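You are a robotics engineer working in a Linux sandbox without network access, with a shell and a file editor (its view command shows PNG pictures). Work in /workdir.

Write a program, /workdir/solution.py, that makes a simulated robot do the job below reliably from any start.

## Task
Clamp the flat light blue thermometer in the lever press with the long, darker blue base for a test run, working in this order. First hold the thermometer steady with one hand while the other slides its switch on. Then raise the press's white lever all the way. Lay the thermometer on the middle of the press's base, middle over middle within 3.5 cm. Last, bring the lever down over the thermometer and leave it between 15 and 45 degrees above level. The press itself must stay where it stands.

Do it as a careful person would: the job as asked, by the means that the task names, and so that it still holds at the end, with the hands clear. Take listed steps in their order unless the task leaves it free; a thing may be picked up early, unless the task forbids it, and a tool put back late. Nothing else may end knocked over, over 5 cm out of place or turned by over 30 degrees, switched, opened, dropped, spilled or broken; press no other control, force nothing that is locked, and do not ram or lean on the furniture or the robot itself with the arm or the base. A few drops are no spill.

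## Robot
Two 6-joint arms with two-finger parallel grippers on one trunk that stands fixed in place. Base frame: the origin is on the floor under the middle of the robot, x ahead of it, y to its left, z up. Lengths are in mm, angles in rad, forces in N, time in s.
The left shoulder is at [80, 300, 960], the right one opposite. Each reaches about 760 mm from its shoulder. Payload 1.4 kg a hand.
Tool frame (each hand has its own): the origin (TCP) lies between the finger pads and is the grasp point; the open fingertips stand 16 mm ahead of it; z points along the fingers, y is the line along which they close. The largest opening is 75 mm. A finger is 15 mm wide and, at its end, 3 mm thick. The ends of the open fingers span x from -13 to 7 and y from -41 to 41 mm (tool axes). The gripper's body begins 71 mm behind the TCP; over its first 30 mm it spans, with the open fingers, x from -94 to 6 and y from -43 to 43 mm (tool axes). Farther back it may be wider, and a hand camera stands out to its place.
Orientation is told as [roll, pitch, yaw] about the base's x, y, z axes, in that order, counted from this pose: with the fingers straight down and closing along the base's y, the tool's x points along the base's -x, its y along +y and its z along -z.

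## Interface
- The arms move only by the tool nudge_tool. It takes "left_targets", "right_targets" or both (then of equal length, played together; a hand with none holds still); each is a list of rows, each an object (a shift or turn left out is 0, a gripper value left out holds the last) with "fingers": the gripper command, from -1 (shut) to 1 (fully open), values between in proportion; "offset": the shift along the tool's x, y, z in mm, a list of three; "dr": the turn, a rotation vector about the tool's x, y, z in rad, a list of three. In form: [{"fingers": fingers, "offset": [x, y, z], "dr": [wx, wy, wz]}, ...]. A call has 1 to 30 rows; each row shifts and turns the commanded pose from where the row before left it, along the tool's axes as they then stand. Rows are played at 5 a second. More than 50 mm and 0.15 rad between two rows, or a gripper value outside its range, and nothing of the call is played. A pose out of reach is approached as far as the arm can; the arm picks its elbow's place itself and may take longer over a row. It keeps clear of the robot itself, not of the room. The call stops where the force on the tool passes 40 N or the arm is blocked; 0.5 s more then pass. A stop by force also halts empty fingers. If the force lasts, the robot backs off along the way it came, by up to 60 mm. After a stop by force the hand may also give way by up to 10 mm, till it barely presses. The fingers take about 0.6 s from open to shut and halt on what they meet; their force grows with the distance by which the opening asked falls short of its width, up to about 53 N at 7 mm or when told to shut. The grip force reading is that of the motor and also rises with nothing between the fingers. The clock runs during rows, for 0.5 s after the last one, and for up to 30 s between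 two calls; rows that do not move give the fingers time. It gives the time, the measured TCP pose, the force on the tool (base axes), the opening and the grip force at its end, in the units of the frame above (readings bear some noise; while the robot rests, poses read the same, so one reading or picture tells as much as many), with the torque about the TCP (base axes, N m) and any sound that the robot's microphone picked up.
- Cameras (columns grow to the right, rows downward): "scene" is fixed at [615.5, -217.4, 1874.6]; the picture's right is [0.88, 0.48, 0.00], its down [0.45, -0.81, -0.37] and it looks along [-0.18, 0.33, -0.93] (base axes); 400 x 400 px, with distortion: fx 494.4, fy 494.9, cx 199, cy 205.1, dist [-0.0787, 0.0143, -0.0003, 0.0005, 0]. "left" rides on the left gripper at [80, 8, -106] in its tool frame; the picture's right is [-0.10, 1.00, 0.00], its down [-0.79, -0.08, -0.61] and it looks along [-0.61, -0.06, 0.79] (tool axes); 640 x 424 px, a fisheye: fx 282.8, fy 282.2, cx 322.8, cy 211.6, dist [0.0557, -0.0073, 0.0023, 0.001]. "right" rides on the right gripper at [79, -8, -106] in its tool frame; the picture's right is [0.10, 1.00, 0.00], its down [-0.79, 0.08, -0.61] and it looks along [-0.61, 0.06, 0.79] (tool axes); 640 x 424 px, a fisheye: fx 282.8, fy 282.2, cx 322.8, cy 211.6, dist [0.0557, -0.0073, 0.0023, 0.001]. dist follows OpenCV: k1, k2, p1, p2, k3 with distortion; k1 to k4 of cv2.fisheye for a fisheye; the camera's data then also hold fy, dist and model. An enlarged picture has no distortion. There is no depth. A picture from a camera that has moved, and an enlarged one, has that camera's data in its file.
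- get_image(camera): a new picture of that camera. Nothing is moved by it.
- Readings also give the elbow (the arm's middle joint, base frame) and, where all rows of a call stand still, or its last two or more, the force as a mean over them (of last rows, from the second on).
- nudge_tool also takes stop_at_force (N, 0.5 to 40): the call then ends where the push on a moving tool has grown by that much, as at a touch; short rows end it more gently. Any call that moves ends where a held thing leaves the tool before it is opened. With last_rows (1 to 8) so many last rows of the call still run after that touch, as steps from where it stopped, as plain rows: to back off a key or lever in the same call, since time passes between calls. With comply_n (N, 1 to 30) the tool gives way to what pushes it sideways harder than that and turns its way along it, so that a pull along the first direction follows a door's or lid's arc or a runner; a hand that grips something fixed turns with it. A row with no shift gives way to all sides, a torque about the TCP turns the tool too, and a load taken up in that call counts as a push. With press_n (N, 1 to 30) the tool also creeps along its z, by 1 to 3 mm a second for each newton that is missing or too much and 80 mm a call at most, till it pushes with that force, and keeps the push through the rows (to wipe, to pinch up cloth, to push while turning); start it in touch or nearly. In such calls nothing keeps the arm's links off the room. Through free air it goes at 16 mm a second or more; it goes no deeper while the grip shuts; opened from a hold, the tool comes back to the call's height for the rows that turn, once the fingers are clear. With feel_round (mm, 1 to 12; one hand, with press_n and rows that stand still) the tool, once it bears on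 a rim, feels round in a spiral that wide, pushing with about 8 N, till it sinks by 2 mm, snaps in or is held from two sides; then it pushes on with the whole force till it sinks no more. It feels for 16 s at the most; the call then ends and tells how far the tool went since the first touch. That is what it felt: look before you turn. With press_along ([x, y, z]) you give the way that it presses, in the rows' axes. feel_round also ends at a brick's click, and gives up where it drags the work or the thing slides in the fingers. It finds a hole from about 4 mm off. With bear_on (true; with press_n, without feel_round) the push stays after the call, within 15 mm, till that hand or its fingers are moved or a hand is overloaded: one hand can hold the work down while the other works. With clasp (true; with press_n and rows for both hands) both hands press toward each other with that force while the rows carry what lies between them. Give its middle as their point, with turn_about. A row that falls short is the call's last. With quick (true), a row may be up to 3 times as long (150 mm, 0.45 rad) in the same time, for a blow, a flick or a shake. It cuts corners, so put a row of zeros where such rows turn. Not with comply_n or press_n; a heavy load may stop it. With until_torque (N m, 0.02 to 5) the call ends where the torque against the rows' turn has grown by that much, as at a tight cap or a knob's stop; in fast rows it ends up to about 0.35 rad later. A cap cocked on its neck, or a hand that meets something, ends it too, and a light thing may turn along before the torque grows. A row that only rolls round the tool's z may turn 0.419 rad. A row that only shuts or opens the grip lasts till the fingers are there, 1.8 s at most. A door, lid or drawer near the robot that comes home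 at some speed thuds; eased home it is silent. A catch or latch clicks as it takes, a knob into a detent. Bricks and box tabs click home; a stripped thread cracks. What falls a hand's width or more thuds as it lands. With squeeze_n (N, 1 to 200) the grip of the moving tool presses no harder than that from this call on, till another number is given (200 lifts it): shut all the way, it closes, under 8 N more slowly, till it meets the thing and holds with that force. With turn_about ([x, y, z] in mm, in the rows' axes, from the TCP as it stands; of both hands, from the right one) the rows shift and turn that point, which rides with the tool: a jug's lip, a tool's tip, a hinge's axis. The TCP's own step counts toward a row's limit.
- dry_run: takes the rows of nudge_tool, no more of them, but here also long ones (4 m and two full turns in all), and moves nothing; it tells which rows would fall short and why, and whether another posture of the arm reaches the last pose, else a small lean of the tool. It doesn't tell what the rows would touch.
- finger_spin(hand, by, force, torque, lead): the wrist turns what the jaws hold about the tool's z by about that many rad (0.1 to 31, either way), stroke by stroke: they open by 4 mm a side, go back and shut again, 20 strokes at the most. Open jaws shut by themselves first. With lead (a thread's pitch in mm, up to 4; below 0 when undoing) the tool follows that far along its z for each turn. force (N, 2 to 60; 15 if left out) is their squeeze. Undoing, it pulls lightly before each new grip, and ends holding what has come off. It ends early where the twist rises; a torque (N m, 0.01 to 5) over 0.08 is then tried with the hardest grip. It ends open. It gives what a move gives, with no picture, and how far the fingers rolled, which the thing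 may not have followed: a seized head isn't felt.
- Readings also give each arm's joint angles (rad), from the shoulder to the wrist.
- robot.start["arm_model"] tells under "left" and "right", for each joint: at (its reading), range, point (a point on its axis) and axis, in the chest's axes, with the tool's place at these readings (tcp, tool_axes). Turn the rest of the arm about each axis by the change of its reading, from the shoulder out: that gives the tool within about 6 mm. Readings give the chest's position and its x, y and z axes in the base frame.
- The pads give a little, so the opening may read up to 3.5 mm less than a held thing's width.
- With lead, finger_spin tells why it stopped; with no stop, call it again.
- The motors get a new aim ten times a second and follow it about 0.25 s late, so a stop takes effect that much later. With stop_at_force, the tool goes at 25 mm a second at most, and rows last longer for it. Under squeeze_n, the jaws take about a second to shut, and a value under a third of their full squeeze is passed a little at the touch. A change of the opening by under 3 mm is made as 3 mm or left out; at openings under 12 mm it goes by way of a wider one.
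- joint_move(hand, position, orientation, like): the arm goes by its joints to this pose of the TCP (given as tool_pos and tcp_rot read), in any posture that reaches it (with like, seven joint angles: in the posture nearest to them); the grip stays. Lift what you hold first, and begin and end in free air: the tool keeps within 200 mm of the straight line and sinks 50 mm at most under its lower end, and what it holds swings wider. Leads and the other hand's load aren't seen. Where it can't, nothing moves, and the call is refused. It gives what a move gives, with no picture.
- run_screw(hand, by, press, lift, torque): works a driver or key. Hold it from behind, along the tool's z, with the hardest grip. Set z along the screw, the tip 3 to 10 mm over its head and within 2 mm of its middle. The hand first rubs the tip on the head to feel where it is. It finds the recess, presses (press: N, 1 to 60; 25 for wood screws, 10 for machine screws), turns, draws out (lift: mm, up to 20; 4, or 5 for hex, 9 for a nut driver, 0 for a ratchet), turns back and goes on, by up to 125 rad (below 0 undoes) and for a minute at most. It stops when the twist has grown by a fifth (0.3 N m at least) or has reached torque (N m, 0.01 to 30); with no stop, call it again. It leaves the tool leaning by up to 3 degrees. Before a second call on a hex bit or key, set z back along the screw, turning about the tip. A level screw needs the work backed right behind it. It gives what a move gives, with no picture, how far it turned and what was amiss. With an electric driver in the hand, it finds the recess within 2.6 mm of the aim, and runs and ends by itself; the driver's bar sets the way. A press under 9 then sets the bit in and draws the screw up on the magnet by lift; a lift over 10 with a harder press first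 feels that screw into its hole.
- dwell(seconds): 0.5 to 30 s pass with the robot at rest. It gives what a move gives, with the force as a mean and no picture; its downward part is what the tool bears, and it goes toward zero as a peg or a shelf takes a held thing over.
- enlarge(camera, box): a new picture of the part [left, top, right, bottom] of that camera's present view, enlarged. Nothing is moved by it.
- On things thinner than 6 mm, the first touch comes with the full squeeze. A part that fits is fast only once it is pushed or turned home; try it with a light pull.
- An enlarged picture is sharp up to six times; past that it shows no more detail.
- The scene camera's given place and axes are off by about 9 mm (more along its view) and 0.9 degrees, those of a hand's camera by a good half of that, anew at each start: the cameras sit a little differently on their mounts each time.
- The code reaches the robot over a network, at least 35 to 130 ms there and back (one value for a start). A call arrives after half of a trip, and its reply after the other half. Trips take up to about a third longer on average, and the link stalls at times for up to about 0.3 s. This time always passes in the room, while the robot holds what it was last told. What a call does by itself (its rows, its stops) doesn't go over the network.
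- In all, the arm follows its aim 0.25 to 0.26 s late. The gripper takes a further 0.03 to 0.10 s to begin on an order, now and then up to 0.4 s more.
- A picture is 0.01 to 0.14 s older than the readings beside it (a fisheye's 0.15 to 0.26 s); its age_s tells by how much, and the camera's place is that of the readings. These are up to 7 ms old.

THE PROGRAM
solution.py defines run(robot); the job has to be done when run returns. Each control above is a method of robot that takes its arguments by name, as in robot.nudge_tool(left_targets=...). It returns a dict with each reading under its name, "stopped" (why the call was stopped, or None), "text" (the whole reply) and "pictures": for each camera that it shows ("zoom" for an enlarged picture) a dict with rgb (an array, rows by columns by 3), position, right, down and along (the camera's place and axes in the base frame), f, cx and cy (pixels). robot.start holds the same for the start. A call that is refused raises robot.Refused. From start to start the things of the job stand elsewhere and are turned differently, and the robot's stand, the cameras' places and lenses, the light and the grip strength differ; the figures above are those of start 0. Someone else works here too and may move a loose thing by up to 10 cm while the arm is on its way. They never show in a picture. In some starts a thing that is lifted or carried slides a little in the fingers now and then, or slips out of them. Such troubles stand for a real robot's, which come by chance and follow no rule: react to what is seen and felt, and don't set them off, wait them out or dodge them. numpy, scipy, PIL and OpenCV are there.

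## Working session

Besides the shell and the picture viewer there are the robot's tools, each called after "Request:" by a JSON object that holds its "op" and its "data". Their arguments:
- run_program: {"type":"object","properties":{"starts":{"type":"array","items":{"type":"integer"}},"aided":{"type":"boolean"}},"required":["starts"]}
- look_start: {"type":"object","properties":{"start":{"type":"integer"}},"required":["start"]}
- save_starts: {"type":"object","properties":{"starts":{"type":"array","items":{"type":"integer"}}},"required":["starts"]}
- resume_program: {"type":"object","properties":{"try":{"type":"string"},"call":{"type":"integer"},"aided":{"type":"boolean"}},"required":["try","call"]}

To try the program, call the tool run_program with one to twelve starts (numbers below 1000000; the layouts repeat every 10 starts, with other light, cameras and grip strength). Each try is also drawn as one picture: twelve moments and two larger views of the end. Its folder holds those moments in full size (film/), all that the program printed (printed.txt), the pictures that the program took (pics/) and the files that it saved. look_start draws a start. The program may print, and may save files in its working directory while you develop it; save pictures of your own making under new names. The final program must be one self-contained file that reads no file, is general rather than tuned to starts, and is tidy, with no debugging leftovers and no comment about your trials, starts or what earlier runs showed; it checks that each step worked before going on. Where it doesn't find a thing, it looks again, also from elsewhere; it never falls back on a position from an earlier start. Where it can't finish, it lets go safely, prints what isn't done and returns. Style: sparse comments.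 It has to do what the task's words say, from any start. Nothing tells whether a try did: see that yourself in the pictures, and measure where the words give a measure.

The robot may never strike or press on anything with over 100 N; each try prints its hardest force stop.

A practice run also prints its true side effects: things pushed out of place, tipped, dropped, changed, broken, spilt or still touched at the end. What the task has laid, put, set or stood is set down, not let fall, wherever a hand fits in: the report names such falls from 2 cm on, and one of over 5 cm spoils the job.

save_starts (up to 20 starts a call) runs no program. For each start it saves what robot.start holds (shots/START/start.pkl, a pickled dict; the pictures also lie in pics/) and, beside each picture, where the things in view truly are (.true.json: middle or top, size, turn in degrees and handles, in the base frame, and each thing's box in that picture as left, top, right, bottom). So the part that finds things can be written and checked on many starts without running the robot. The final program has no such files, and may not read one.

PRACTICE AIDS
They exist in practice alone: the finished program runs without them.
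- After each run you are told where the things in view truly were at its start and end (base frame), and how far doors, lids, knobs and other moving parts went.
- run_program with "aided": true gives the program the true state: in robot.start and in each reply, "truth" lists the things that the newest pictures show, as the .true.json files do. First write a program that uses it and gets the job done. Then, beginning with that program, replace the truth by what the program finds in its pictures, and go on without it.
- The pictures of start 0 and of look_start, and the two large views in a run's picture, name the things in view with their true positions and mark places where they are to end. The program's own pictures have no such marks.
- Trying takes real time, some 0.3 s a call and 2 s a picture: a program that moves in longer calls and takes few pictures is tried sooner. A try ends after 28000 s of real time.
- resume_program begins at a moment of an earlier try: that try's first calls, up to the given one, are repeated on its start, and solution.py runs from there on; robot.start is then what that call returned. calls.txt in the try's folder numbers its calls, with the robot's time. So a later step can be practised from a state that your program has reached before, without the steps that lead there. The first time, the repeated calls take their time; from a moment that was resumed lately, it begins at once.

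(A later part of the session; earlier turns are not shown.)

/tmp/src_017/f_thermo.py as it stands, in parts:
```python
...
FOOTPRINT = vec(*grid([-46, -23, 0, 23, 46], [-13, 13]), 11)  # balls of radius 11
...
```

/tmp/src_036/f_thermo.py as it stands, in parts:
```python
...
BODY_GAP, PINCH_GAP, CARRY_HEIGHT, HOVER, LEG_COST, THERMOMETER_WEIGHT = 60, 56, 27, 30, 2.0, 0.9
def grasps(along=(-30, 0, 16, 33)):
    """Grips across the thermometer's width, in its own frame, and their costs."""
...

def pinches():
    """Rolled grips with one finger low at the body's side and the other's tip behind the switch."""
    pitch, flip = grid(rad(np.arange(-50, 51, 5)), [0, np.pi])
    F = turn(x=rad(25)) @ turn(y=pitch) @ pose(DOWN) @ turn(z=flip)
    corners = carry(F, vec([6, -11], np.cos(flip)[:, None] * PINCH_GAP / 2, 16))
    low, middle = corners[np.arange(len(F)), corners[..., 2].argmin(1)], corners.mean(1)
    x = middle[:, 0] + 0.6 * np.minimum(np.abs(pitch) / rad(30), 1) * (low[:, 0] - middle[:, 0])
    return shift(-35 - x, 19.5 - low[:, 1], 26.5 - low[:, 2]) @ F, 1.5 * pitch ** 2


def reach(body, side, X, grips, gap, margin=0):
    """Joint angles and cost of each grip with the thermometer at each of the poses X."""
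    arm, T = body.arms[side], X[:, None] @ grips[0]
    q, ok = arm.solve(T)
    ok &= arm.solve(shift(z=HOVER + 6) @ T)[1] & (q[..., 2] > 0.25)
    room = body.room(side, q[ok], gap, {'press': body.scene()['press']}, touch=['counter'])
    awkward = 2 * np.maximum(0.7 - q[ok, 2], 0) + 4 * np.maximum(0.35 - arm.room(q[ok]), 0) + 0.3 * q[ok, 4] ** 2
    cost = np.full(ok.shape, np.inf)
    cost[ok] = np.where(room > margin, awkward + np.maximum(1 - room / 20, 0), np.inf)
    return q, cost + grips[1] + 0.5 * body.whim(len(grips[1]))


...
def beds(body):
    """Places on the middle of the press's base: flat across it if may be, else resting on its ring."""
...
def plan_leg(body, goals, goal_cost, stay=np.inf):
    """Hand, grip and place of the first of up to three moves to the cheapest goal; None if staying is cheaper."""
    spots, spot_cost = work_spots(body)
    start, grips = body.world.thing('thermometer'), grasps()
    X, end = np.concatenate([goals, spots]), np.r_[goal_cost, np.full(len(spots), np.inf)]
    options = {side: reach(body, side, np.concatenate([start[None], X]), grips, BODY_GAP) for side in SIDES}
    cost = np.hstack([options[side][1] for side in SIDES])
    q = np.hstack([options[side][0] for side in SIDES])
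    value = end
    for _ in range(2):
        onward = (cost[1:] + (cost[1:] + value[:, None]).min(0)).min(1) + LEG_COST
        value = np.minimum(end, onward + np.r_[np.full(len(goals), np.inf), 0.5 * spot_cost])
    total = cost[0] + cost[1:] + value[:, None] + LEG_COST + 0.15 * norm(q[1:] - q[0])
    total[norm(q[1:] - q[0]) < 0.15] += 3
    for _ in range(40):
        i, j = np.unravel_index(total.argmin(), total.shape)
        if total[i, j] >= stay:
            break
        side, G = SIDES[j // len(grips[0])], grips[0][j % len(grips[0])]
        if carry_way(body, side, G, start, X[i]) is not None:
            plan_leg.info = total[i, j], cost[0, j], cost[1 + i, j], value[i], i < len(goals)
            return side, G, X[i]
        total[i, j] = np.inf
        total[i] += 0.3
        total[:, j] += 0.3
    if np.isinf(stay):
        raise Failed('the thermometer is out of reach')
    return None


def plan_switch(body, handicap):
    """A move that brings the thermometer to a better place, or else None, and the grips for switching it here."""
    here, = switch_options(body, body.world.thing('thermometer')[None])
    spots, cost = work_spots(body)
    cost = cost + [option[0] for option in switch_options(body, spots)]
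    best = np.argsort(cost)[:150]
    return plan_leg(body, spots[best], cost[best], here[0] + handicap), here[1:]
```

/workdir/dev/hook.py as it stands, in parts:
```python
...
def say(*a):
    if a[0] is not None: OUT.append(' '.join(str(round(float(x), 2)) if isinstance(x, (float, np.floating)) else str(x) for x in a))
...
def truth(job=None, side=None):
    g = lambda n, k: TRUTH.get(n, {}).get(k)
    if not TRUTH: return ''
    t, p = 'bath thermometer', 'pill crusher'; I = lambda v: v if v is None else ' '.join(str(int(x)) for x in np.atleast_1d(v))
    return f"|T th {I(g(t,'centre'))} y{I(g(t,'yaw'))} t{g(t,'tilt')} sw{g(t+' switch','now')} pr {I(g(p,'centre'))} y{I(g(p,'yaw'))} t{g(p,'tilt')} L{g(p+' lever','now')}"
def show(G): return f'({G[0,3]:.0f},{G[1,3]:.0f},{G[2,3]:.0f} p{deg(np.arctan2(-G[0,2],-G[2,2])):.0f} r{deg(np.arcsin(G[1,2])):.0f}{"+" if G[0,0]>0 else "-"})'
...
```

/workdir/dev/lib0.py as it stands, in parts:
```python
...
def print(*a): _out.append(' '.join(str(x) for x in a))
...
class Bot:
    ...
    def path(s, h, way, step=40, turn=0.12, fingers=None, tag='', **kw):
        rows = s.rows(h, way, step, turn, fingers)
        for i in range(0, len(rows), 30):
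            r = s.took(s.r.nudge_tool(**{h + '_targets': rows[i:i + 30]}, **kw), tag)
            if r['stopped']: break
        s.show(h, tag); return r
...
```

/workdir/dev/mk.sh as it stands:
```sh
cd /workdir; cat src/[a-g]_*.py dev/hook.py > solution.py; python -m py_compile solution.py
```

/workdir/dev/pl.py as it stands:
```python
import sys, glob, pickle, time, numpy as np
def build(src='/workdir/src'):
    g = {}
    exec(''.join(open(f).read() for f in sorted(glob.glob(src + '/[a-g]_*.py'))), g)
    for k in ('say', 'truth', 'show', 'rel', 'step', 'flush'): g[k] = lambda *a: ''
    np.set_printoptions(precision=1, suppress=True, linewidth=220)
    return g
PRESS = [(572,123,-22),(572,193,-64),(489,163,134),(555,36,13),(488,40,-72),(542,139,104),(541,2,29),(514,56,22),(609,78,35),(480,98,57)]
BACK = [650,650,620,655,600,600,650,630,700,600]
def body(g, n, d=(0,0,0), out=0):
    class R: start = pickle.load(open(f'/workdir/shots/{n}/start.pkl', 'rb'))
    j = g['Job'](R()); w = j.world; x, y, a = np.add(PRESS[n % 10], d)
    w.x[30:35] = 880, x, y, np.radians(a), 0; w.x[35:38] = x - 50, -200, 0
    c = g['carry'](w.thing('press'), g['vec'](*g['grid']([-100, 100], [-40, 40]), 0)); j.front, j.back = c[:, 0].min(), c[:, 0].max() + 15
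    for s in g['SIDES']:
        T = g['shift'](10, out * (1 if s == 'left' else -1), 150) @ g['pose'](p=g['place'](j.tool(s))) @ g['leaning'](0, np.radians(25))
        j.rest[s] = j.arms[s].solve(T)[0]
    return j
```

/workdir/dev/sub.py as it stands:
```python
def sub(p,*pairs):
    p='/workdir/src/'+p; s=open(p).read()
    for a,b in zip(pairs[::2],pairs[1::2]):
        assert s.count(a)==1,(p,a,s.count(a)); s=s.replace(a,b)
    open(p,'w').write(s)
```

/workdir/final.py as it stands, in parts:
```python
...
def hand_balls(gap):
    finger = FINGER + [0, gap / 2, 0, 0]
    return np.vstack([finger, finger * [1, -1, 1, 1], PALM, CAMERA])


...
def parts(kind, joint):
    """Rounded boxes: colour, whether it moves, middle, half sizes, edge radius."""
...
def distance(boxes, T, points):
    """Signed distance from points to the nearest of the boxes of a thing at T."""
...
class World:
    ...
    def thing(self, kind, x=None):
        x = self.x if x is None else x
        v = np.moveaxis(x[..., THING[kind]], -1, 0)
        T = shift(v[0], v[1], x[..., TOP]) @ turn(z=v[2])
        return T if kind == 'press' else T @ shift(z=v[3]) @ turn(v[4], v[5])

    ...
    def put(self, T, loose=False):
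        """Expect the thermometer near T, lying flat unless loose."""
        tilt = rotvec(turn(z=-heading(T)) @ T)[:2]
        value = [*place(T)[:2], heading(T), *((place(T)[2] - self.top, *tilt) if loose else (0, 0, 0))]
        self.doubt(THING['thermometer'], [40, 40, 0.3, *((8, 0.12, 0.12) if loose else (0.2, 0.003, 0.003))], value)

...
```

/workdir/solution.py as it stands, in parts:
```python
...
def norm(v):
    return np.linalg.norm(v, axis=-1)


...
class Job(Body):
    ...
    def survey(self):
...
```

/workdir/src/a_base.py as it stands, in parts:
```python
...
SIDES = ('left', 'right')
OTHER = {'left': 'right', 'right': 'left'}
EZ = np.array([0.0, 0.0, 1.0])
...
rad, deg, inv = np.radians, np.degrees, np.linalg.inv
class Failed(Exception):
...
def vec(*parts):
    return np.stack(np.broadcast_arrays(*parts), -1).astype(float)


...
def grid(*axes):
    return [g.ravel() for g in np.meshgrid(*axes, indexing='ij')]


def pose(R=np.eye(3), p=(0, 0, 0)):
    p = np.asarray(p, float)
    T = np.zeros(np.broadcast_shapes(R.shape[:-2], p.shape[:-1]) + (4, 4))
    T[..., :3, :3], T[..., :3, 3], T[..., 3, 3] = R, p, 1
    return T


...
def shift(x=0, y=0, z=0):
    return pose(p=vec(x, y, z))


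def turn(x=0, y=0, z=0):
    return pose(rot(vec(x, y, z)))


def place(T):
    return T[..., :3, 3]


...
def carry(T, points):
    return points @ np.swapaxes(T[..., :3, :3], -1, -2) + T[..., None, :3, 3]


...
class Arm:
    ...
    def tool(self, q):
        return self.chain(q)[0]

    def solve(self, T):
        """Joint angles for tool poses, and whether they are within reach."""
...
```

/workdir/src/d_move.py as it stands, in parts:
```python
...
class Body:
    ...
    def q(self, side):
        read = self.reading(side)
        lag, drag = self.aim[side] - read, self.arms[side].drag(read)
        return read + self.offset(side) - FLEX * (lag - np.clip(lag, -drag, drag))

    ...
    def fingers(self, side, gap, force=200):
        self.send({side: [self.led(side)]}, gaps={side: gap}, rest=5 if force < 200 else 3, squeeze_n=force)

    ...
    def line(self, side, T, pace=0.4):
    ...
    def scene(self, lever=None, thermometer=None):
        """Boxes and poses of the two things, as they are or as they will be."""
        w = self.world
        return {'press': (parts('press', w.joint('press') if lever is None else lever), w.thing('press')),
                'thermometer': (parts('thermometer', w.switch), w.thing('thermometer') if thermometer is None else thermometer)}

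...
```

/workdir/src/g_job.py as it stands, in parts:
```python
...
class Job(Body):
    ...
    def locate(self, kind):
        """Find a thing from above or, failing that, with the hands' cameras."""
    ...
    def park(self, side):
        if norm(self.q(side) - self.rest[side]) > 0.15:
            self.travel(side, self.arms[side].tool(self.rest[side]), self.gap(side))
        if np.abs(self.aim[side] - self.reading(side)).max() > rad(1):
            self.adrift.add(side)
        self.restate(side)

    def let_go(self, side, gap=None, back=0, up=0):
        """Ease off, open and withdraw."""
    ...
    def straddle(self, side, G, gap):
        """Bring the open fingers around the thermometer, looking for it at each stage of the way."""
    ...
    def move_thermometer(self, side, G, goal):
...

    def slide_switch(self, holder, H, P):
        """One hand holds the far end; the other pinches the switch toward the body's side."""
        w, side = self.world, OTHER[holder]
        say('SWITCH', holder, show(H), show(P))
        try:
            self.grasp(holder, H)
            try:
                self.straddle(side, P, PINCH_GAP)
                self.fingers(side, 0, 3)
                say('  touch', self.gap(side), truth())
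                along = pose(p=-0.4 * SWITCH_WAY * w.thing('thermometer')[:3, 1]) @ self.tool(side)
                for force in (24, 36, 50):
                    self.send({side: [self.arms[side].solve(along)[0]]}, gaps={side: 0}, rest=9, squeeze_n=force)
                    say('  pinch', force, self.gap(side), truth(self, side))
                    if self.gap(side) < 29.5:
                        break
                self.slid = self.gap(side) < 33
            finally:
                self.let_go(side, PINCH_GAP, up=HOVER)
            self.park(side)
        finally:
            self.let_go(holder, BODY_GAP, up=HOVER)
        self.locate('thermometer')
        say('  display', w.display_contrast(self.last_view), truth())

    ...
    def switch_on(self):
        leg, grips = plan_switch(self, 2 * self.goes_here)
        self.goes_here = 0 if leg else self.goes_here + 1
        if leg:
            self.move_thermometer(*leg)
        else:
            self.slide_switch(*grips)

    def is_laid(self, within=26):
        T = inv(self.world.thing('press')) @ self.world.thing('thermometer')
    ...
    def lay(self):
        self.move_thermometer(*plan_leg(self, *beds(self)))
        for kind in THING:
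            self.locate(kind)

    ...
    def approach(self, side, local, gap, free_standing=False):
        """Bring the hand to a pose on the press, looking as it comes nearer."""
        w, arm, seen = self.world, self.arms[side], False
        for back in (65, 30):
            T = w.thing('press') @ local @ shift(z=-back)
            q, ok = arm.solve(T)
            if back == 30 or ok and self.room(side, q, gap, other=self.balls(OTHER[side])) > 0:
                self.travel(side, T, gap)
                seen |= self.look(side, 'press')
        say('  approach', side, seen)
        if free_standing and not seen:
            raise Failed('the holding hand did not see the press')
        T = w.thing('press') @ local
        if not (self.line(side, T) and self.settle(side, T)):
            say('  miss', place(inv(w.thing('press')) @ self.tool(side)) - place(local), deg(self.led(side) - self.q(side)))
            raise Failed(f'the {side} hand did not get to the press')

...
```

```bash
cd /workdir && python - <<'EOF'
import glob, cv2, numpy as np
F=sorted(glob.glob('runs/036_start300/pics/*.png'))
F=[f for f in F if 283<=int(f.split('/')[-1][:3])<=294]
print([f.split('/')[-1] for f in F])
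I=[cv2.resize(cv2.imread(f),(320,240)) for f in F][:12]
I+= [np.zeros_like(I[0])]*(-len(I)%4)
cv2.imwrite('/tmp/m.png',np.vstack([np.hstack(I[i:i+4]) for i in range(0,len(I),4)]))
EOF
cat > /tmp/t5.py <<'EOF'
import sys; sys.path.insert(0,'/workdir/dev')
from pl import *
g=build(); j=body(g,0,(200,400,0)); j.back=700; rad=np.radians
G,c=g['grasps']()
def skew(a): return (g['pose'](p=g['place'](G))@g['turn'](z=rad(a)[:,None])@g['pose'](G[:,:3,:3])).reshape(-1,4,4)
xs=np.arange(500,760,5.0)
for y in (100,0,-60,-130,-200):
    for name,S in (('square',G),('skew20',skew(np.array([-20,20]))),('skew30',skew(np.array([-30,30])))):
        row=[]
        for h in range(-90,90,15):
            X=g['shift'](xs,y,880)@g['turn'](z=rad(h))
            ok=np.any([np.isfinite(g['reach'](j,s,X,(S,np.zeros(len(S))),60 if name=='square' else 75)[1]).any(1) for s in g['SIDES']],0)
            row.append(int(xs[np.logical_and.accumulate(ok)].max(initial=0)))
        print(y,name,row)
EOF
OMP_NUM_THREADS=1 python /tmp/t5.py
```

```text
['284_right.png', '291_zoom.png', '292_zoom.png', '293_zoom.png', '294_zoom.png']
100 square [600, 650, 675, 690, 700, 710, 715, 700, 670, 620, 610, 590]
100 skew20 [650, 660, 675, 690, 705, 715, 705, 710, 700, 670, 630, 620]
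100 skew30 [650, 665, 680, 700, 710, 705, 700, 705, 705, 685, 650, 635]
0 square [590, 630, 660, 675, 675, 675, 670, 675, 675, 675, 660, 630]
0 skew20 [630, 655, 670, 670, 680, 675, 670, 675, 675, 670, 670, 655]
0 skew30 [645, 660, 670, 675, 675, 675, 670, 675, 675, 675, 670, 660]
-60 square [600, 610, 635, 645, 645, 680, 700, 700, 700, 690, 675, 645]
-60 skew20 [645, 630, 640, 645, 680, 695, 695, 700, 700, 690, 675, 660]
-60 skew30 [650, 630, 635, 660, 685, 695, 700, 690, 700, 695, 680, 665]
-130 square [600, 570, 590, 645, 685, 710, 720, 710, 700, 690, 675, 650]
-130 skew20 [650, 620, 650, 685, 705, 710, 705, 715, 705, 690, 675, 660]
-130 skew30 [650, 645, 665, 695, 715, 705, 700, 705, 715, 700, 680, 665]
-200 square [600, 585, 630, 680, 700, 710, 720, 710, 700, 690, 675, 645]
-200 skew20 [655, 645, 675, 690, 705, 715, 705, 715, 705, 690, 675, 660]
-200 skew30 [650, 655, 680, 700, 715, 705, 700, 705, 715, 700, 680, 665]
```

View /tmp/m.png

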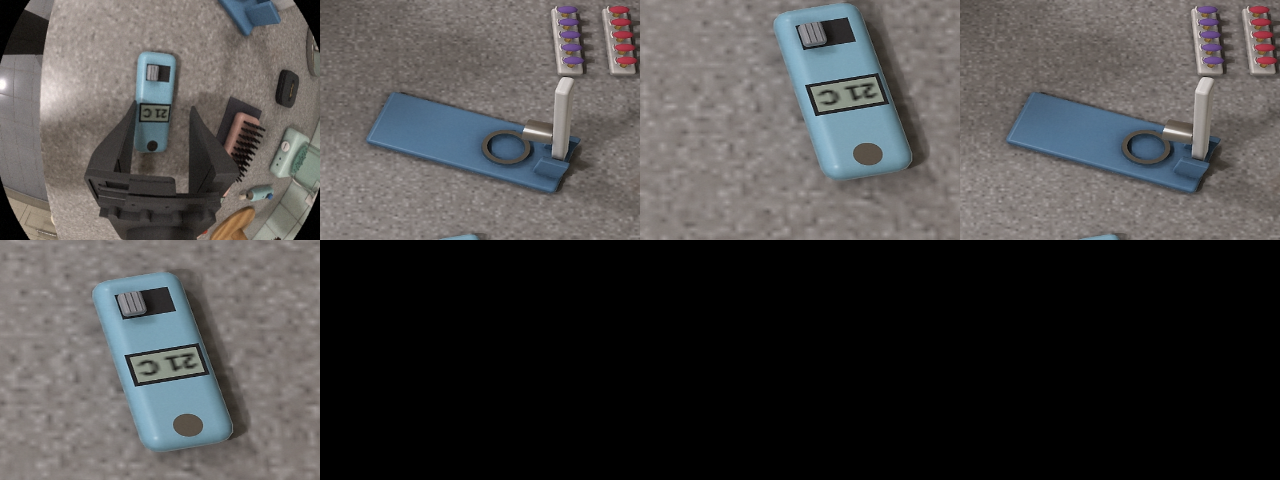

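```bash
cd /workdir && cp solution.py /tmp/final_036.py && sh dev/mk.sh
```

```text
(no output)
```

Request:
{"op": "run_program", "data": {"starts": [300], "aided": true}}

```text
start 300: the program ran to its end; ended at 657 s after 364 calls; force stops 0; side effects: none; picture: runs/037_start300/film.png
truly, at the start (base frame, mm): bath thermometer middle [591.0, -47.0, 891.0], turned -90.0 degrees; bath thermometer switch middle [556.0, -41.0, 907.0], slid to 0.0 (shut 0.0, open 13.0); pill crusher lever middle [577.0, 121.0, 926.0], turned to -0.0 degrees (shut 0.0, open 80.0); pill crusher middle [572.0, 123.0, 910.0], turned -22.0 degrees; brush cup middle [548.0, -530.0, 928.0], turned 0.0 degrees; press-on nail holder middle [678.0, 280.0, 894.0], turned -90.0 degrees; heated hair brush switch middle [698.0, -271.0, 916.0], slid to -0.0 (shut 0.0, open 13.0); powder brush middle [520.0, -650.0, 888.0], turned 0.0 degrees; comb middle [683.0, -450.0, 883.0], turned -90.0 degrees; heat mat middle [698.0, -180.0, 881.0], turned -90.0 degrees; nail lamp start button middle [693.0, 415.0, 968.0], slid to -0.0 (shut 0.0, open 3.0); heated hair brush middle [698.0, -180.0, 901.0], turned -90.0 degrees; left vanity bench cupboard door middle [437.0, 380.0, 495.0], turned to 0.0 degrees (shut 0.0, open 94.0); press-on nail holder middle [733.0, 280.0, 894.0], turned -90.0 degrees; powder brush middle [520.0, -685.0, 888.0], turned 0.0 degrees
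truly, at the end (base frame, mm): bath thermometer middle [552.0, 145.0, 905.0], turned -171.0 degrees; bath thermometer switch middle [539.0, 178.0, 921.0], slid to 12.8 (shut 0.0, open 13.0); pill crusher lever middle [588.0, 126.0, 969.0], turned to 32.2 degrees (shut 0.0, open 80.0); pill crusher middle [573.0, 132.0, 910.0], turned -21.0 degrees; brush cup middle [548.0, -530.0, 928.0], turned 0.0 degrees; powder brush middle [520.0, -650.0, 888.0], turned 0.0 degrees; powder brush middle [520.0, -685.0, 888.0], turned 0.0 degrees; nail lamp start button middle [693.0, 415.0, 968.0], slid to -0.0 (shut 0.0, open 3.0); press-on nail holder middle [678.0, 280.0, 894.0], turned -90.0 degrees; comb middle [683.0, -450.0, 883.0], turned -90.0 degrees; heated hair brush switch middle [698.0, -271.0, 916.0], slid to -0.0 (shut 0.0, open 13.0)
truly, parts that move: bath thermometer switch slides from 0 (shut) to 13 (open) mm: 0 at the start, 0 to 13 on the way, 12.8 at the end; pill crusher lever turns from 0 (shut) to 80 (open) degrees: -0 at the start, -0 to 80 on the way, 32.2 at the end; heated hair brush switch slides from 0 (shut) to 13 (open) mm: -0 at the start, -0 to -0 on the way, -0 at the end; nail lamp start button slides from 0 (shut) to 3 (open) mm: -0 at the start, -0 to -0 on the way, -0 at the end; left vanity bench cupboard door turns from 0 (shut) to 94 (open) degrees: 0 at the start, 0 to 0 on the way, 0 at the end; powder compact lid turns from 0 (shut) to 125 (open) degrees: -0 at the start, -0 to -0 on the way, -0 at the end; make-up mirror switch slides from 0 (shut) to 13 (open) mm: 0 at the start, 0 to 0 on the way, 0 at the end; brush washer start button slides from 0 (shut) to 3 (open) mm: -0 at the start, -0 to -0 on the way, -0 at the end
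```

```bash
cd /workdir; grep -v "^  see" runs/037_start300/out.txt | sed -n '/END 7[6-9]\|END 80/,/STROKE [78]/p' | cut -c1-170; sed -n 205,258p runs/036_start300/calls.txt | awk '{printf "%s:%s:%s ",$1,$2,substr($4,1,3)}'; echo; python - <<'EOF'
import glob, json, cv2, numpy as np
F=sorted(glob.glob('/workdir/runs/036_start300/pics/*.png'))
F=[f for f in F if 236<=int(f.split('/')[-1][:3])<=292]
print([f.split('/')[-1][:-4] for f in F])
F=F[-15:]
I=[cv2.putText(cv2.resize(cv2.imread(f),(320,230)),f.split('/')[-1][:-4],(4,16),0,.55,(0,255,255),1) for f in F]
I+= [np.zeros_like(I[0])]*(-len(I)%4)
cv2.imwrite('/tmp/m.png',np.vstack([np.hstack(I[i:i+4]) for i in range(0,len(I),4)]))
EOF
```

```text
  END 80.0 |T th 478 -160 891 y-172 t0 sw13.0 pr 571 126 910 y-22 t0 L79.9
LEG right (-2,0,19 p15 r0-) [496.3 -66.  872.8] -80.0
  straddle right [ 0.5 -0.7  0.1] 
  grasp 43.6 |T th 477 -160 891 y-172 t0 sw13.0 pr 571 126 910 y-22 t0 L79.9
  !! 199 ['stopped in row 9 (right hand): the held thing left the tool; the commanded pose is now the measured one']
FAILED the thermometer slipped out of the fingers |T th 486 -77 891 y-176 t0 sw12.8 pr 571 126 910 y-22 t0 L79.9
LEG left (-9,0,16 p-45 r0-) [568.5 131.7 886.6] -82.26
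  straddle left [-1.  -0.6  0.5] 
  grasp 43.6 |T th 486 -77 891 y-176 t0 sw12.8 pr 571 126 910 y-22 t0 L79.9
  brink 12 0.77 (-9,0,16 p-45 r0-) |T th 502 22 932 y-163 t1 sw12.8 pr 571 126 910 y-22 t0 L79.9
  hover 43.6 (-9,0,16 p-45 r0-) |T th 557 140 925 y-171 t1 sw12.8 pr 571 126 910 y-22 t0 L79.9
  down [-5.8 -0.1 -0.6] |T th 551 139 905 y-172 t0 sw12.8 pr 572 126 910 y-22 t0 L79.9
STROKE 80.0 [61r l15 h18 a2.4 s7 W19+ sl33] [32r l15 h14 a2.4 s21 W18- sl22] gz [ 0.3 -0.5  0.8] hz [ 0.1  0.5 -0.8]
205:380.0:enl 206:380.9:enl 207:386.7:nud 208:390.5:nud 209:390.6:get 210:392.1:nud 211:392.2:get 212:393.6:nud 213:394.4:nud 214:395.2:nud 215:395.3:get 216:398.2:nud 217:400.8:nud 218:400.9:get 219:401.9:nud 220:402.7:nud 221:403.6:nud 222:404.4:nud 223:405.2:nud 224:406.8:nud 225:408.4:nud 226:409.6:nud 227:409.8:get 228:413.6:nud 229:413.8:enl 230:414.7:enl 231:420.5:nud 232:424.7:nud 233:424.8:get 234:426.1:nud 235:426.2:get 236:427.8:nud 237:429.2:nud 238:433.9:nud 239:434.7:joi 240:434.8:enl 241:435.8:enl 242:443.3:nud 243:443.4:get 244:444.5:nud 245:445.6:nud 246:446.4:nud 247:447.2:nud 248:448.0:nud 249:448.9:nud 250:449.7:nud 251:449.8:get 252:453.9:nud 253:455.1:nud 254:456.9:nud 255:458.1:nud 256:461.6:nud 257:461.7:enl 258:462.6:enl 
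['236_zoom', '240_right', '242_right', '246_right', '249_right', '259_right', '261_zoom', '262_zoom', '265_left', '267_left', '273_zoom', '274_zoom', '276_right', '284_right', '291_zoom', '292_zoom']
```

View /tmp/m.png

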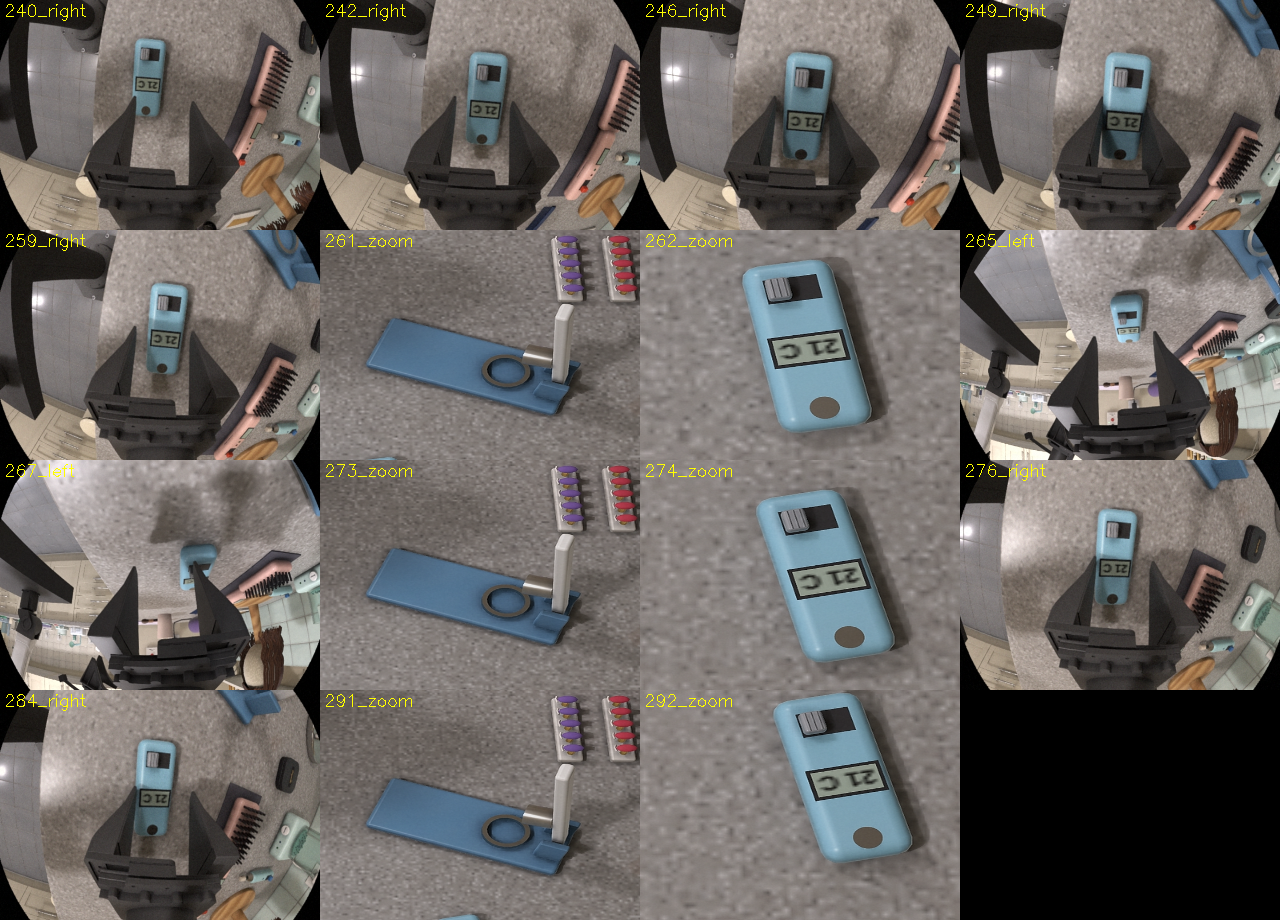

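```bash
cd /workdir && python - <<'EOF'
import sys; sys.path.insert(0,'/workdir/dev')
from sub import sub
sub('f_thermo.py',
"""    q, ok = arm.solve(T)
    ok &= arm.solve(shift(z=HOVER + 6) @ T)[1] & (q[..., 2] > 0.25)
""", """    (q, ok), (above, high_ok) = arm.solve(T), arm.solve(shift(z=HOVER + 6) @ T)
    ok &= high_ok & (q[..., 2] > 0.25)
""",
"awkward = 2 * np.maximum(0.7 - q[ok, 2], 0) +", "awkward = 4 * np.maximum(0.65 - above[ok, 2], 0) +",
'''def pinches():
''', '''def skew_grasps():
    """Grips at a slant to the thermometer's length, as far as the wide open fingers allow."""
    square, cost = grasps()
    i, skew, y = grid(np.arange(len(square)), rad([-30, -20, 20, 30]), [-6, -3, 0, 3, 6])
    G = pose(p=place(square[i]) + vec(0, y, 0)) @ turn(z=skew) @ pose(square[i, :3, :3])
    balls = hand_balls(75)
    free = (distance(parts('thermometer', 0), np.eye(4), carry(G, balls[:, :3])) - balls[:, 3]).min(1)
    return G[free > 3], (cost[i] - 0.3 * free)[free > 3]


def pinches():
''',
'''"""Hand, grip and place of the first of up to three moves to the cheapest goal; None if staying is cheaper."""''',
'''"""Hand, grip and place of the first of up to three moves to the cheapest goal; None if none beats staying."""''',
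"""    value = end
""", """    cost[0, q[0, :, 2] < 0.25 + 0.2 * (body.setbacks % 3)] = np.inf  # after a failure, no grip at full stretch
    value = end
""",
"""    if np.isinf(stay):
        raise Failed('the thermometer is out of reach')
    return None

""", '''    return None


def plan_draw(body):
    """Hand, skew grip and shift that bring the thermometer to where it can be taken squarely."""
    start, grips, towards = body.world.thing('thermometer'), skew_grasps(), rad(np.arange(90, 271, 30))
    X = pose(p=np.array([0, 30, 60])[:, None, None] * vec(np.cos(towards), np.sin(towards), 0)) @ start
    gap = distance(*body.scene()['press'], carry(X, FOOTPRINT)).min(-1)
    free = (gap >= np.minimum(gap[0], 25)).all(0) & (X[-1, :, 0, 3] > body.front + 15)
    after = np.min([reach(body, side, X[-1], grasps(), BODY_GAP)[1].min(1) for side in SIDES], 0)
    total = np.array([np.max([reach(body, side, stage, grips, 75)[1] for stage in X], 0) for side in SIDES])
    total += np.where(free, np.minimum(after, 9) + np.cos(towards), np.inf)[:, None]
    hand, i, j = np.unravel_index(total.argmin(), total.shape)
    if np.isinf(total[hand, i, j]):
        raise Failed('the thermometer is out of reach')
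    return SIDES[hand], grips[0][j], place(X[-1, i] - start)

''')
sub('g_job.py',
'''    def slide_switch(self''', '''    def draw_near(self):
        """Slide the thermometer out of a place where no hand can take it squarely."""
        w, (side, G, way) = self.world, plan_draw(self)
        say('DRAW', side, show(G), G[:3, 1], way, truth())
        self.park(OTHER[side])
        try:
            self.straddle(side, G, 75)
            self.fingers(side, 0, 20)
            say('  grasp', self.gap(side), truth())
            if self.gap(side) < 38:
                raise Failed('the grip missed the thermometer')
            self.line(side, pose(p=way + 3 * EZ) @ self.tool(side), 0.25)
            w.put(pose(p=way) @ w.thing('thermometer'))
            say('  drawn', self.gap(side), truth())
        finally:
            self.let_go(side, 75, up=HOVER)
        self.locate('thermometer')

    def slide_switch(self''',
"""        else:
            self.slide_switch(*grips)
""", """        elif grips:
            self.slide_switch(*grips)
        else:
            self.draw_near()
""",
"""        self.move_thermometer(*plan_leg(self, *beds(self)))
""", """        leg = plan_leg(self, *beds(self))
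        if leg:
            self.move_thermometer(*leg)
        else:
            self.draw_near()
""")
EOF
cat > /tmp/t6.py <<'EOF'
import sys; sys.path.insert(0,'/workdir/dev')
from pl import *
g=build(); rad=np.radians; S=g['skew_grasps'](); print(len(S[0]))
j=body(g,0,(200,400,0)); j.back=700; xs=np.arange(500,760,5.0)
for y in (0,-60,-130,-200):
    row=[]
    for h in range(-90,90,15):
        X=g['shift'](xs,y,880)@g['turn'](z=rad(h))
        ok=np.any([np.isfinite(g['reach'](j,s,X,S,75)[1]).any(1) for s in g['SIDES']],0); row.append(int(xs[np.logical_and.accumulate(ok)].max(initial=0)))
    print(y,row)
for p in [(577,-62,-78),(600,-62,-78),(625,-62,-78),(600,-130,-75),(620,-200,-78),(640,-200,-85),(575,45,-22),(560,60,-20)]:
    j=body(g,0); w=j.world; w.x[34]=rad(80); w.x[35:38]=p[0],p[1],rad(p[2]); w.switch=13
    j.bare=np.ones(g['MAP'][0].shape,bool); j.bare[0]=0; t=time.time()
    leg=g['plan_leg'](j,*g['beds'](j))
    try: s,G,way=g['plan_draw'](j); print(p,leg is not None,s,g['place'](G),G[:3,2],G[:3,1],way,round(time.time()-t,1))
    except g['Failed'] as e: print(p,leg is not None,e)
EOF
OMP_NUM_THREADS=1 python /tmp/t6.py
```

```text
1843
0 [650, 665, 675, 675, 680, 680, 675, 675, 680, 675, 675, 665]
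-60 [655, 635, 640, 670, 690, 700, 700, 700, 705, 695, 685, 670]
-130 [655, 645, 670, 700, 715, 715, 705, 715, 715, 700, 685, 670]
-200 [655, 665, 685, 700, 715, 715, 705, 715, 715, 700, 685, 670]
(577, -62, -78) False right [ 8.  -4.  20.6] [-0.4  0.3 -0.9] [-0.3 -0.9 -0.2] [-60.   0.   0.] 4.2
(600, -62, -78) False right [34.  -4.7 23.2] [-0.4  0.3 -0.9] [0.3 0.9 0.2] [-60.   0.   0.] 4.0
(625, -62, -78) False right [ 9.2 -6.6 19.2] [-0.6  0.5 -0.7] [-0.5 -0.9 -0.2] [-60.   0.   0.] 3.7
(600, -130, -75) False right [34.  -4.7 23.2] [-0.4  0.3 -0.9] [0.3 0.9 0.2] [-60.   0.   0.] 3.8
(620, -200, -78) False right [34.  -4.7 23.2] [-0.4  0.4 -0.9] [0.5 0.9 0.2] [-60.   0.   0.] 3.8
(640, -200, -85) False right [34.  -4.7 23.2] [-0.4  0.4 -0.9] [0.5 0.9 0.2] [-60.   0.   0.] 3.7
(575, 45, -22) False left [-38.   -7.   20.6] [ 0.5 -0.  -0.9] [0.3 0.9 0.2] [-52. -30.   0.] 4.0
(560, 60, -20) False the thermometer is out of reach
```

```bash
cd /workdir && cat > dev/x8.py <<'EOF'


def run(robot):
    global skew_grasps
    job = Job(robot); job.survey(); w = job.world; full = skew_grasps()
    far = (np.abs(full[0][:, 2, 2]) < 0.76) & (np.abs(full[0][:, 0, 1]) > 0.45)
    for k, (x, y, h) in enumerate([(575, -170, -85), (585, -200, -92), (560, -120, -80), (580, -190, -88)]):
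        X = shift(x, y, w.top) @ turn(z=rad(h))
        try:
            for _ in range(3):
                leg = plan_leg(job, X[None], np.zeros(1))
                if not leg: break
                job.move_thermometer(*leg)
                if norm(place(w.thing('thermometer') - X)) < 15: break
            job.locate('thermometer')
            skew_grasps = (lambda: (full[0][far], full[1][far])) if k % 2 else (lambda: full)
            job.draw_near(); say('  AFTER', truth())
        except Failed as f:
            say('FAILED', f, truth()); job.locate('thermometer')
EOF
cat src/[a-g]_*.py dev/x8.py dev/hook.py > solution.py; python -m py_compile solution.py
```

```text
(no output)
```

Request:
{"op": "run_program", "data": {"starts": [310,318], "aided": true}}

```text
start 310: the program ran to its end; ended at 262 s after 183 calls; force stops 0; side effects: none; picture: runs/038_start310/film.png
truly, at the start (base frame, mm): bath thermometer middle [591.0, -47.0, 891.0], turned -90.0 degrees; bath thermometer switch middle [556.0, -41.0, 907.0], slid to 0.0 (shut 0.0, open 13.0); pill crusher lever middle [577.0, 121.0, 926.0], turned to -0.0 degrees (shut 0.0, open 80.0); pill crusher middle [572.0, 123.0, 910.0], turned -22.0 degrees; brush cup middle [548.0, -530.0, 928.0], turned 0.0 degrees; press-on nail holder middle [678.0, 280.0, 894.0], turned -90.0 degrees; heated hair brush switch middle [698.0, -271.0, 916.0], slid to -0.0 (shut 0.0, open 13.0); powder brush middle [520.0, -650.0, 888.0], turned 0.0 degrees; comb middle [683.0, -450.0, 883.0], turned -90.0 degrees; heat mat middle [698.0, -180.0, 881.0], turned -90.0 degrees; nail lamp start button middle [693.0, 415.0, 968.0], slid to -0.0 (shut 0.0, open 3.0); heated hair brush middle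 [698.0, -180.0, 901.0], turned -90.0 degrees; left vanity bench cupboard door middle [437.0, 380.0, 495.0], turned to 0.0 degrees (shut 0.0, open 94.0); press-on nail holder middle [733.0, 280.0, 894.0], turned -90.0 degrees; powder brush middle [520.0, -685.0, 888.0], turned 0.0 degrees
truly, at the end (base frame, mm): bath thermometer middle [531.0, -178.0, 891.0], turned 157.0 degrees; bath thermometer switch middle [550.0, -148.0, 907.0], slid to 0.0 (shut 0.0, open 13.0); pill crusher lever middle [577.0, 121.0, 926.0], turned to -0.0 degrees (shut 0.0, open 80.0); pill crusher middle [572.0, 123.0, 910.0], turned -22.0 degrees; brush cup middle [548.0, -530.0, 928.0], turned 0.0 degrees; powder brush middle [520.0, -650.0, 888.0], turned 0.0 degrees; powder brush middle [520.0, -685.0, 888.0], turned 0.0 degrees; nail lamp start button middle [693.0, 415.0, 968.0], slid to -0.0 (shut 0.0, open 3.0); comb middle [683.0, -450.0, 883.0], turned -90.0 degrees; press-on nail holder middle [678.0, 280.0, 894.0], turned -90.0 degrees
truly, parts that move: bath thermometer switch slides from 0 (shut) to 13 (open) mm: 0 at the start, 0 to 0 on the way, 0 at the end; pill crusher lever turns from 0 (shut) to 80 (open) degrees: -0 at the start, -0 to -0 on the way, -0 at the end; heated hair brush switch slides from 0 (shut) to 13 (open) mm: -0 at the start, -0 to -0 on the way, -0 at the end; nail lamp start button slides from 0 (shut) to 3 (open) mm: -0 at the start, -0 to -0 on the way, -0 at the end; left vanity bench cupboard door turns from 0 (shut) to 94 (open) degrees: 0 at the start, 0 to 0 on the way, 0 at the end; powder compact lid turns from 0 (shut) to 125 (open) degrees: -0 at the start, -0 to -0 on the way, -0 at the end; make-up mirror switch slides from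 0 (shut) to 13 (open) mm: 0 at the start, 0 to 0 on the way, 0 at the end; brush washer start button slides from 0 (shut) to 3 (open) mm: -0 at the start, -0 to -0 on the way, -0 at the end

start 318: the program ran to its end; ended at 301 s after 213 calls; force stops 0; side effects: none; picture: runs/038_start318/film.png
truly, at the start (base frame, mm): bath thermometer middle [628.0, -113.0, 891.0], turned -90.0 degrees; bath thermometer switch middle [593.0, -107.0, 907.0], slid to 0.0 (shut 0.0, open 13.0); pill crusher lever middle [614.0, 81.0, 926.0], turned to -0.0 degrees (shut 0.0, open 80.0); pill crusher middle [609.0, 78.0, 910.0], turned 35.0 degrees; brush cup middle [598.0, -530.0, 928.0], turned 0.0 degrees; press-on nail holder middle [728.0, 280.0, 894.0], turned -90.0 degrees; heated hair brush switch middle [748.0, -271.0, 916.0], slid to -0.0 (shut 0.0, open 13.0); comb middle [733.0, -450.0, 883.0], turned -90.0 degrees; heat mat middle [748.0, -180.0, 881.0], turned -90.0 degrees; nail lamp start button middle [743.0, 415.0, 968.0], slid to -0.0 (shut 0.0, open 3.0); powder brush middle [570.0, -650.0, 888.0], turned 0.0 degrees; heated hair brush middle [748.0, -180.0, 901.0], turned -90.0 degrees; press-on nail holder middle [783.0, 280.0, 894.0], turned -90.0 degrees; left vanity bench cupboard door middle [487.0, 380.0, 495.0], turned to 0.0 degrees (shut 0.0, open 94.0); powder brush middle [570.0, -685.0, 888.0], turned 0.0 degrees; nail lamp middle [773.0, 460.0, 922.0], turned -90.0 degrees
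truly, at the end (base frame, mm): bath thermometer middle [538.0, -175.0, 891.0], turned 160.0 degrees; bath thermometer switch middle [555.0, -144.0, 907.0], slid to 0.0 (shut 0.0, open 13.0); pill crusher lever middle [614.0, 81.0, 926.0], turned to -0.0 degrees (shut 0.0, open 80.0); pill crusher middle [609.0, 78.0, 910.0], turned 35.0 degrees; brush cup middle [598.0, -530.0, 928.0], turned 0.0 degrees; powder brush middle [570.0, -650.0, 888.0], turned 0.0 degrees; nail lamp start button middle [743.0, 415.0, 968.0], slid to -0.0 (shut 0.0, open 3.0); comb middle [733.0, -450.0, 883.0], turned -90.0 degrees; powder brush middle [570.0, -685.0, 888.0], turned 0.0 degrees; heated hair brush switch middle [748.0, -271.0, 916.0], slid to -0.0 (shut 0.0, open 13.0); press-on nail holder middle [728.0, 280.0, 894.0], turned -90.0 degrees; nail lamp middle [773.0, 460.0, 922.0], turned -90.0 degrees; heat mat middle [748.0, -180.0, 881.0], turned -90.0 degrees; heated hair brush middle [748.0, -180.0, 901.0], turned -90.0 degrees; press-on nail holder middle [783.0, 280.0, 894.0], turned -90.0 degrees; nail polish cap middle [746.0, 615.0, 936.0], turned -63.0 degrees
truly, parts that move: bath thermometer switch slides from 0 (shut) to 13 (open) mm: 0 at the start, 0 to 0 on the way, 0 at the end; pill crusher lever turns from 0 (shut) to 80 (open) degrees: -0 at the start, -0 to -0 on the way, -0 at the end; heated hair brush switch slides from 0 (shut) to 13 (open) mm: -0 at the start, -0 to -0 on the way, -0 at the end; nail lamp start button slides from 0 (shut) to 3 (open) mm: -0 at the start, -0 to -0 on the way, -0 at the end; left vanity bench cupboard door turns from 0 (shut) to 94 (open) degrees: 0 at the start, 0 to 0 on the way, 0 at the end; powder compact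 lid turns from 0 (shut) to 125 (open) degrees: -0 at the start, -0 to -0 on the way, -0 at the end; brush washer start button slides from 0 (shut) to 3 (open) mm: -0 at the start, -0 to -0 on the way, -0 at the end; felt bit turns from 0 (shut) to 360 (open) degrees: -0 at the start, -0 to -0 on the way, -0 at the end
```

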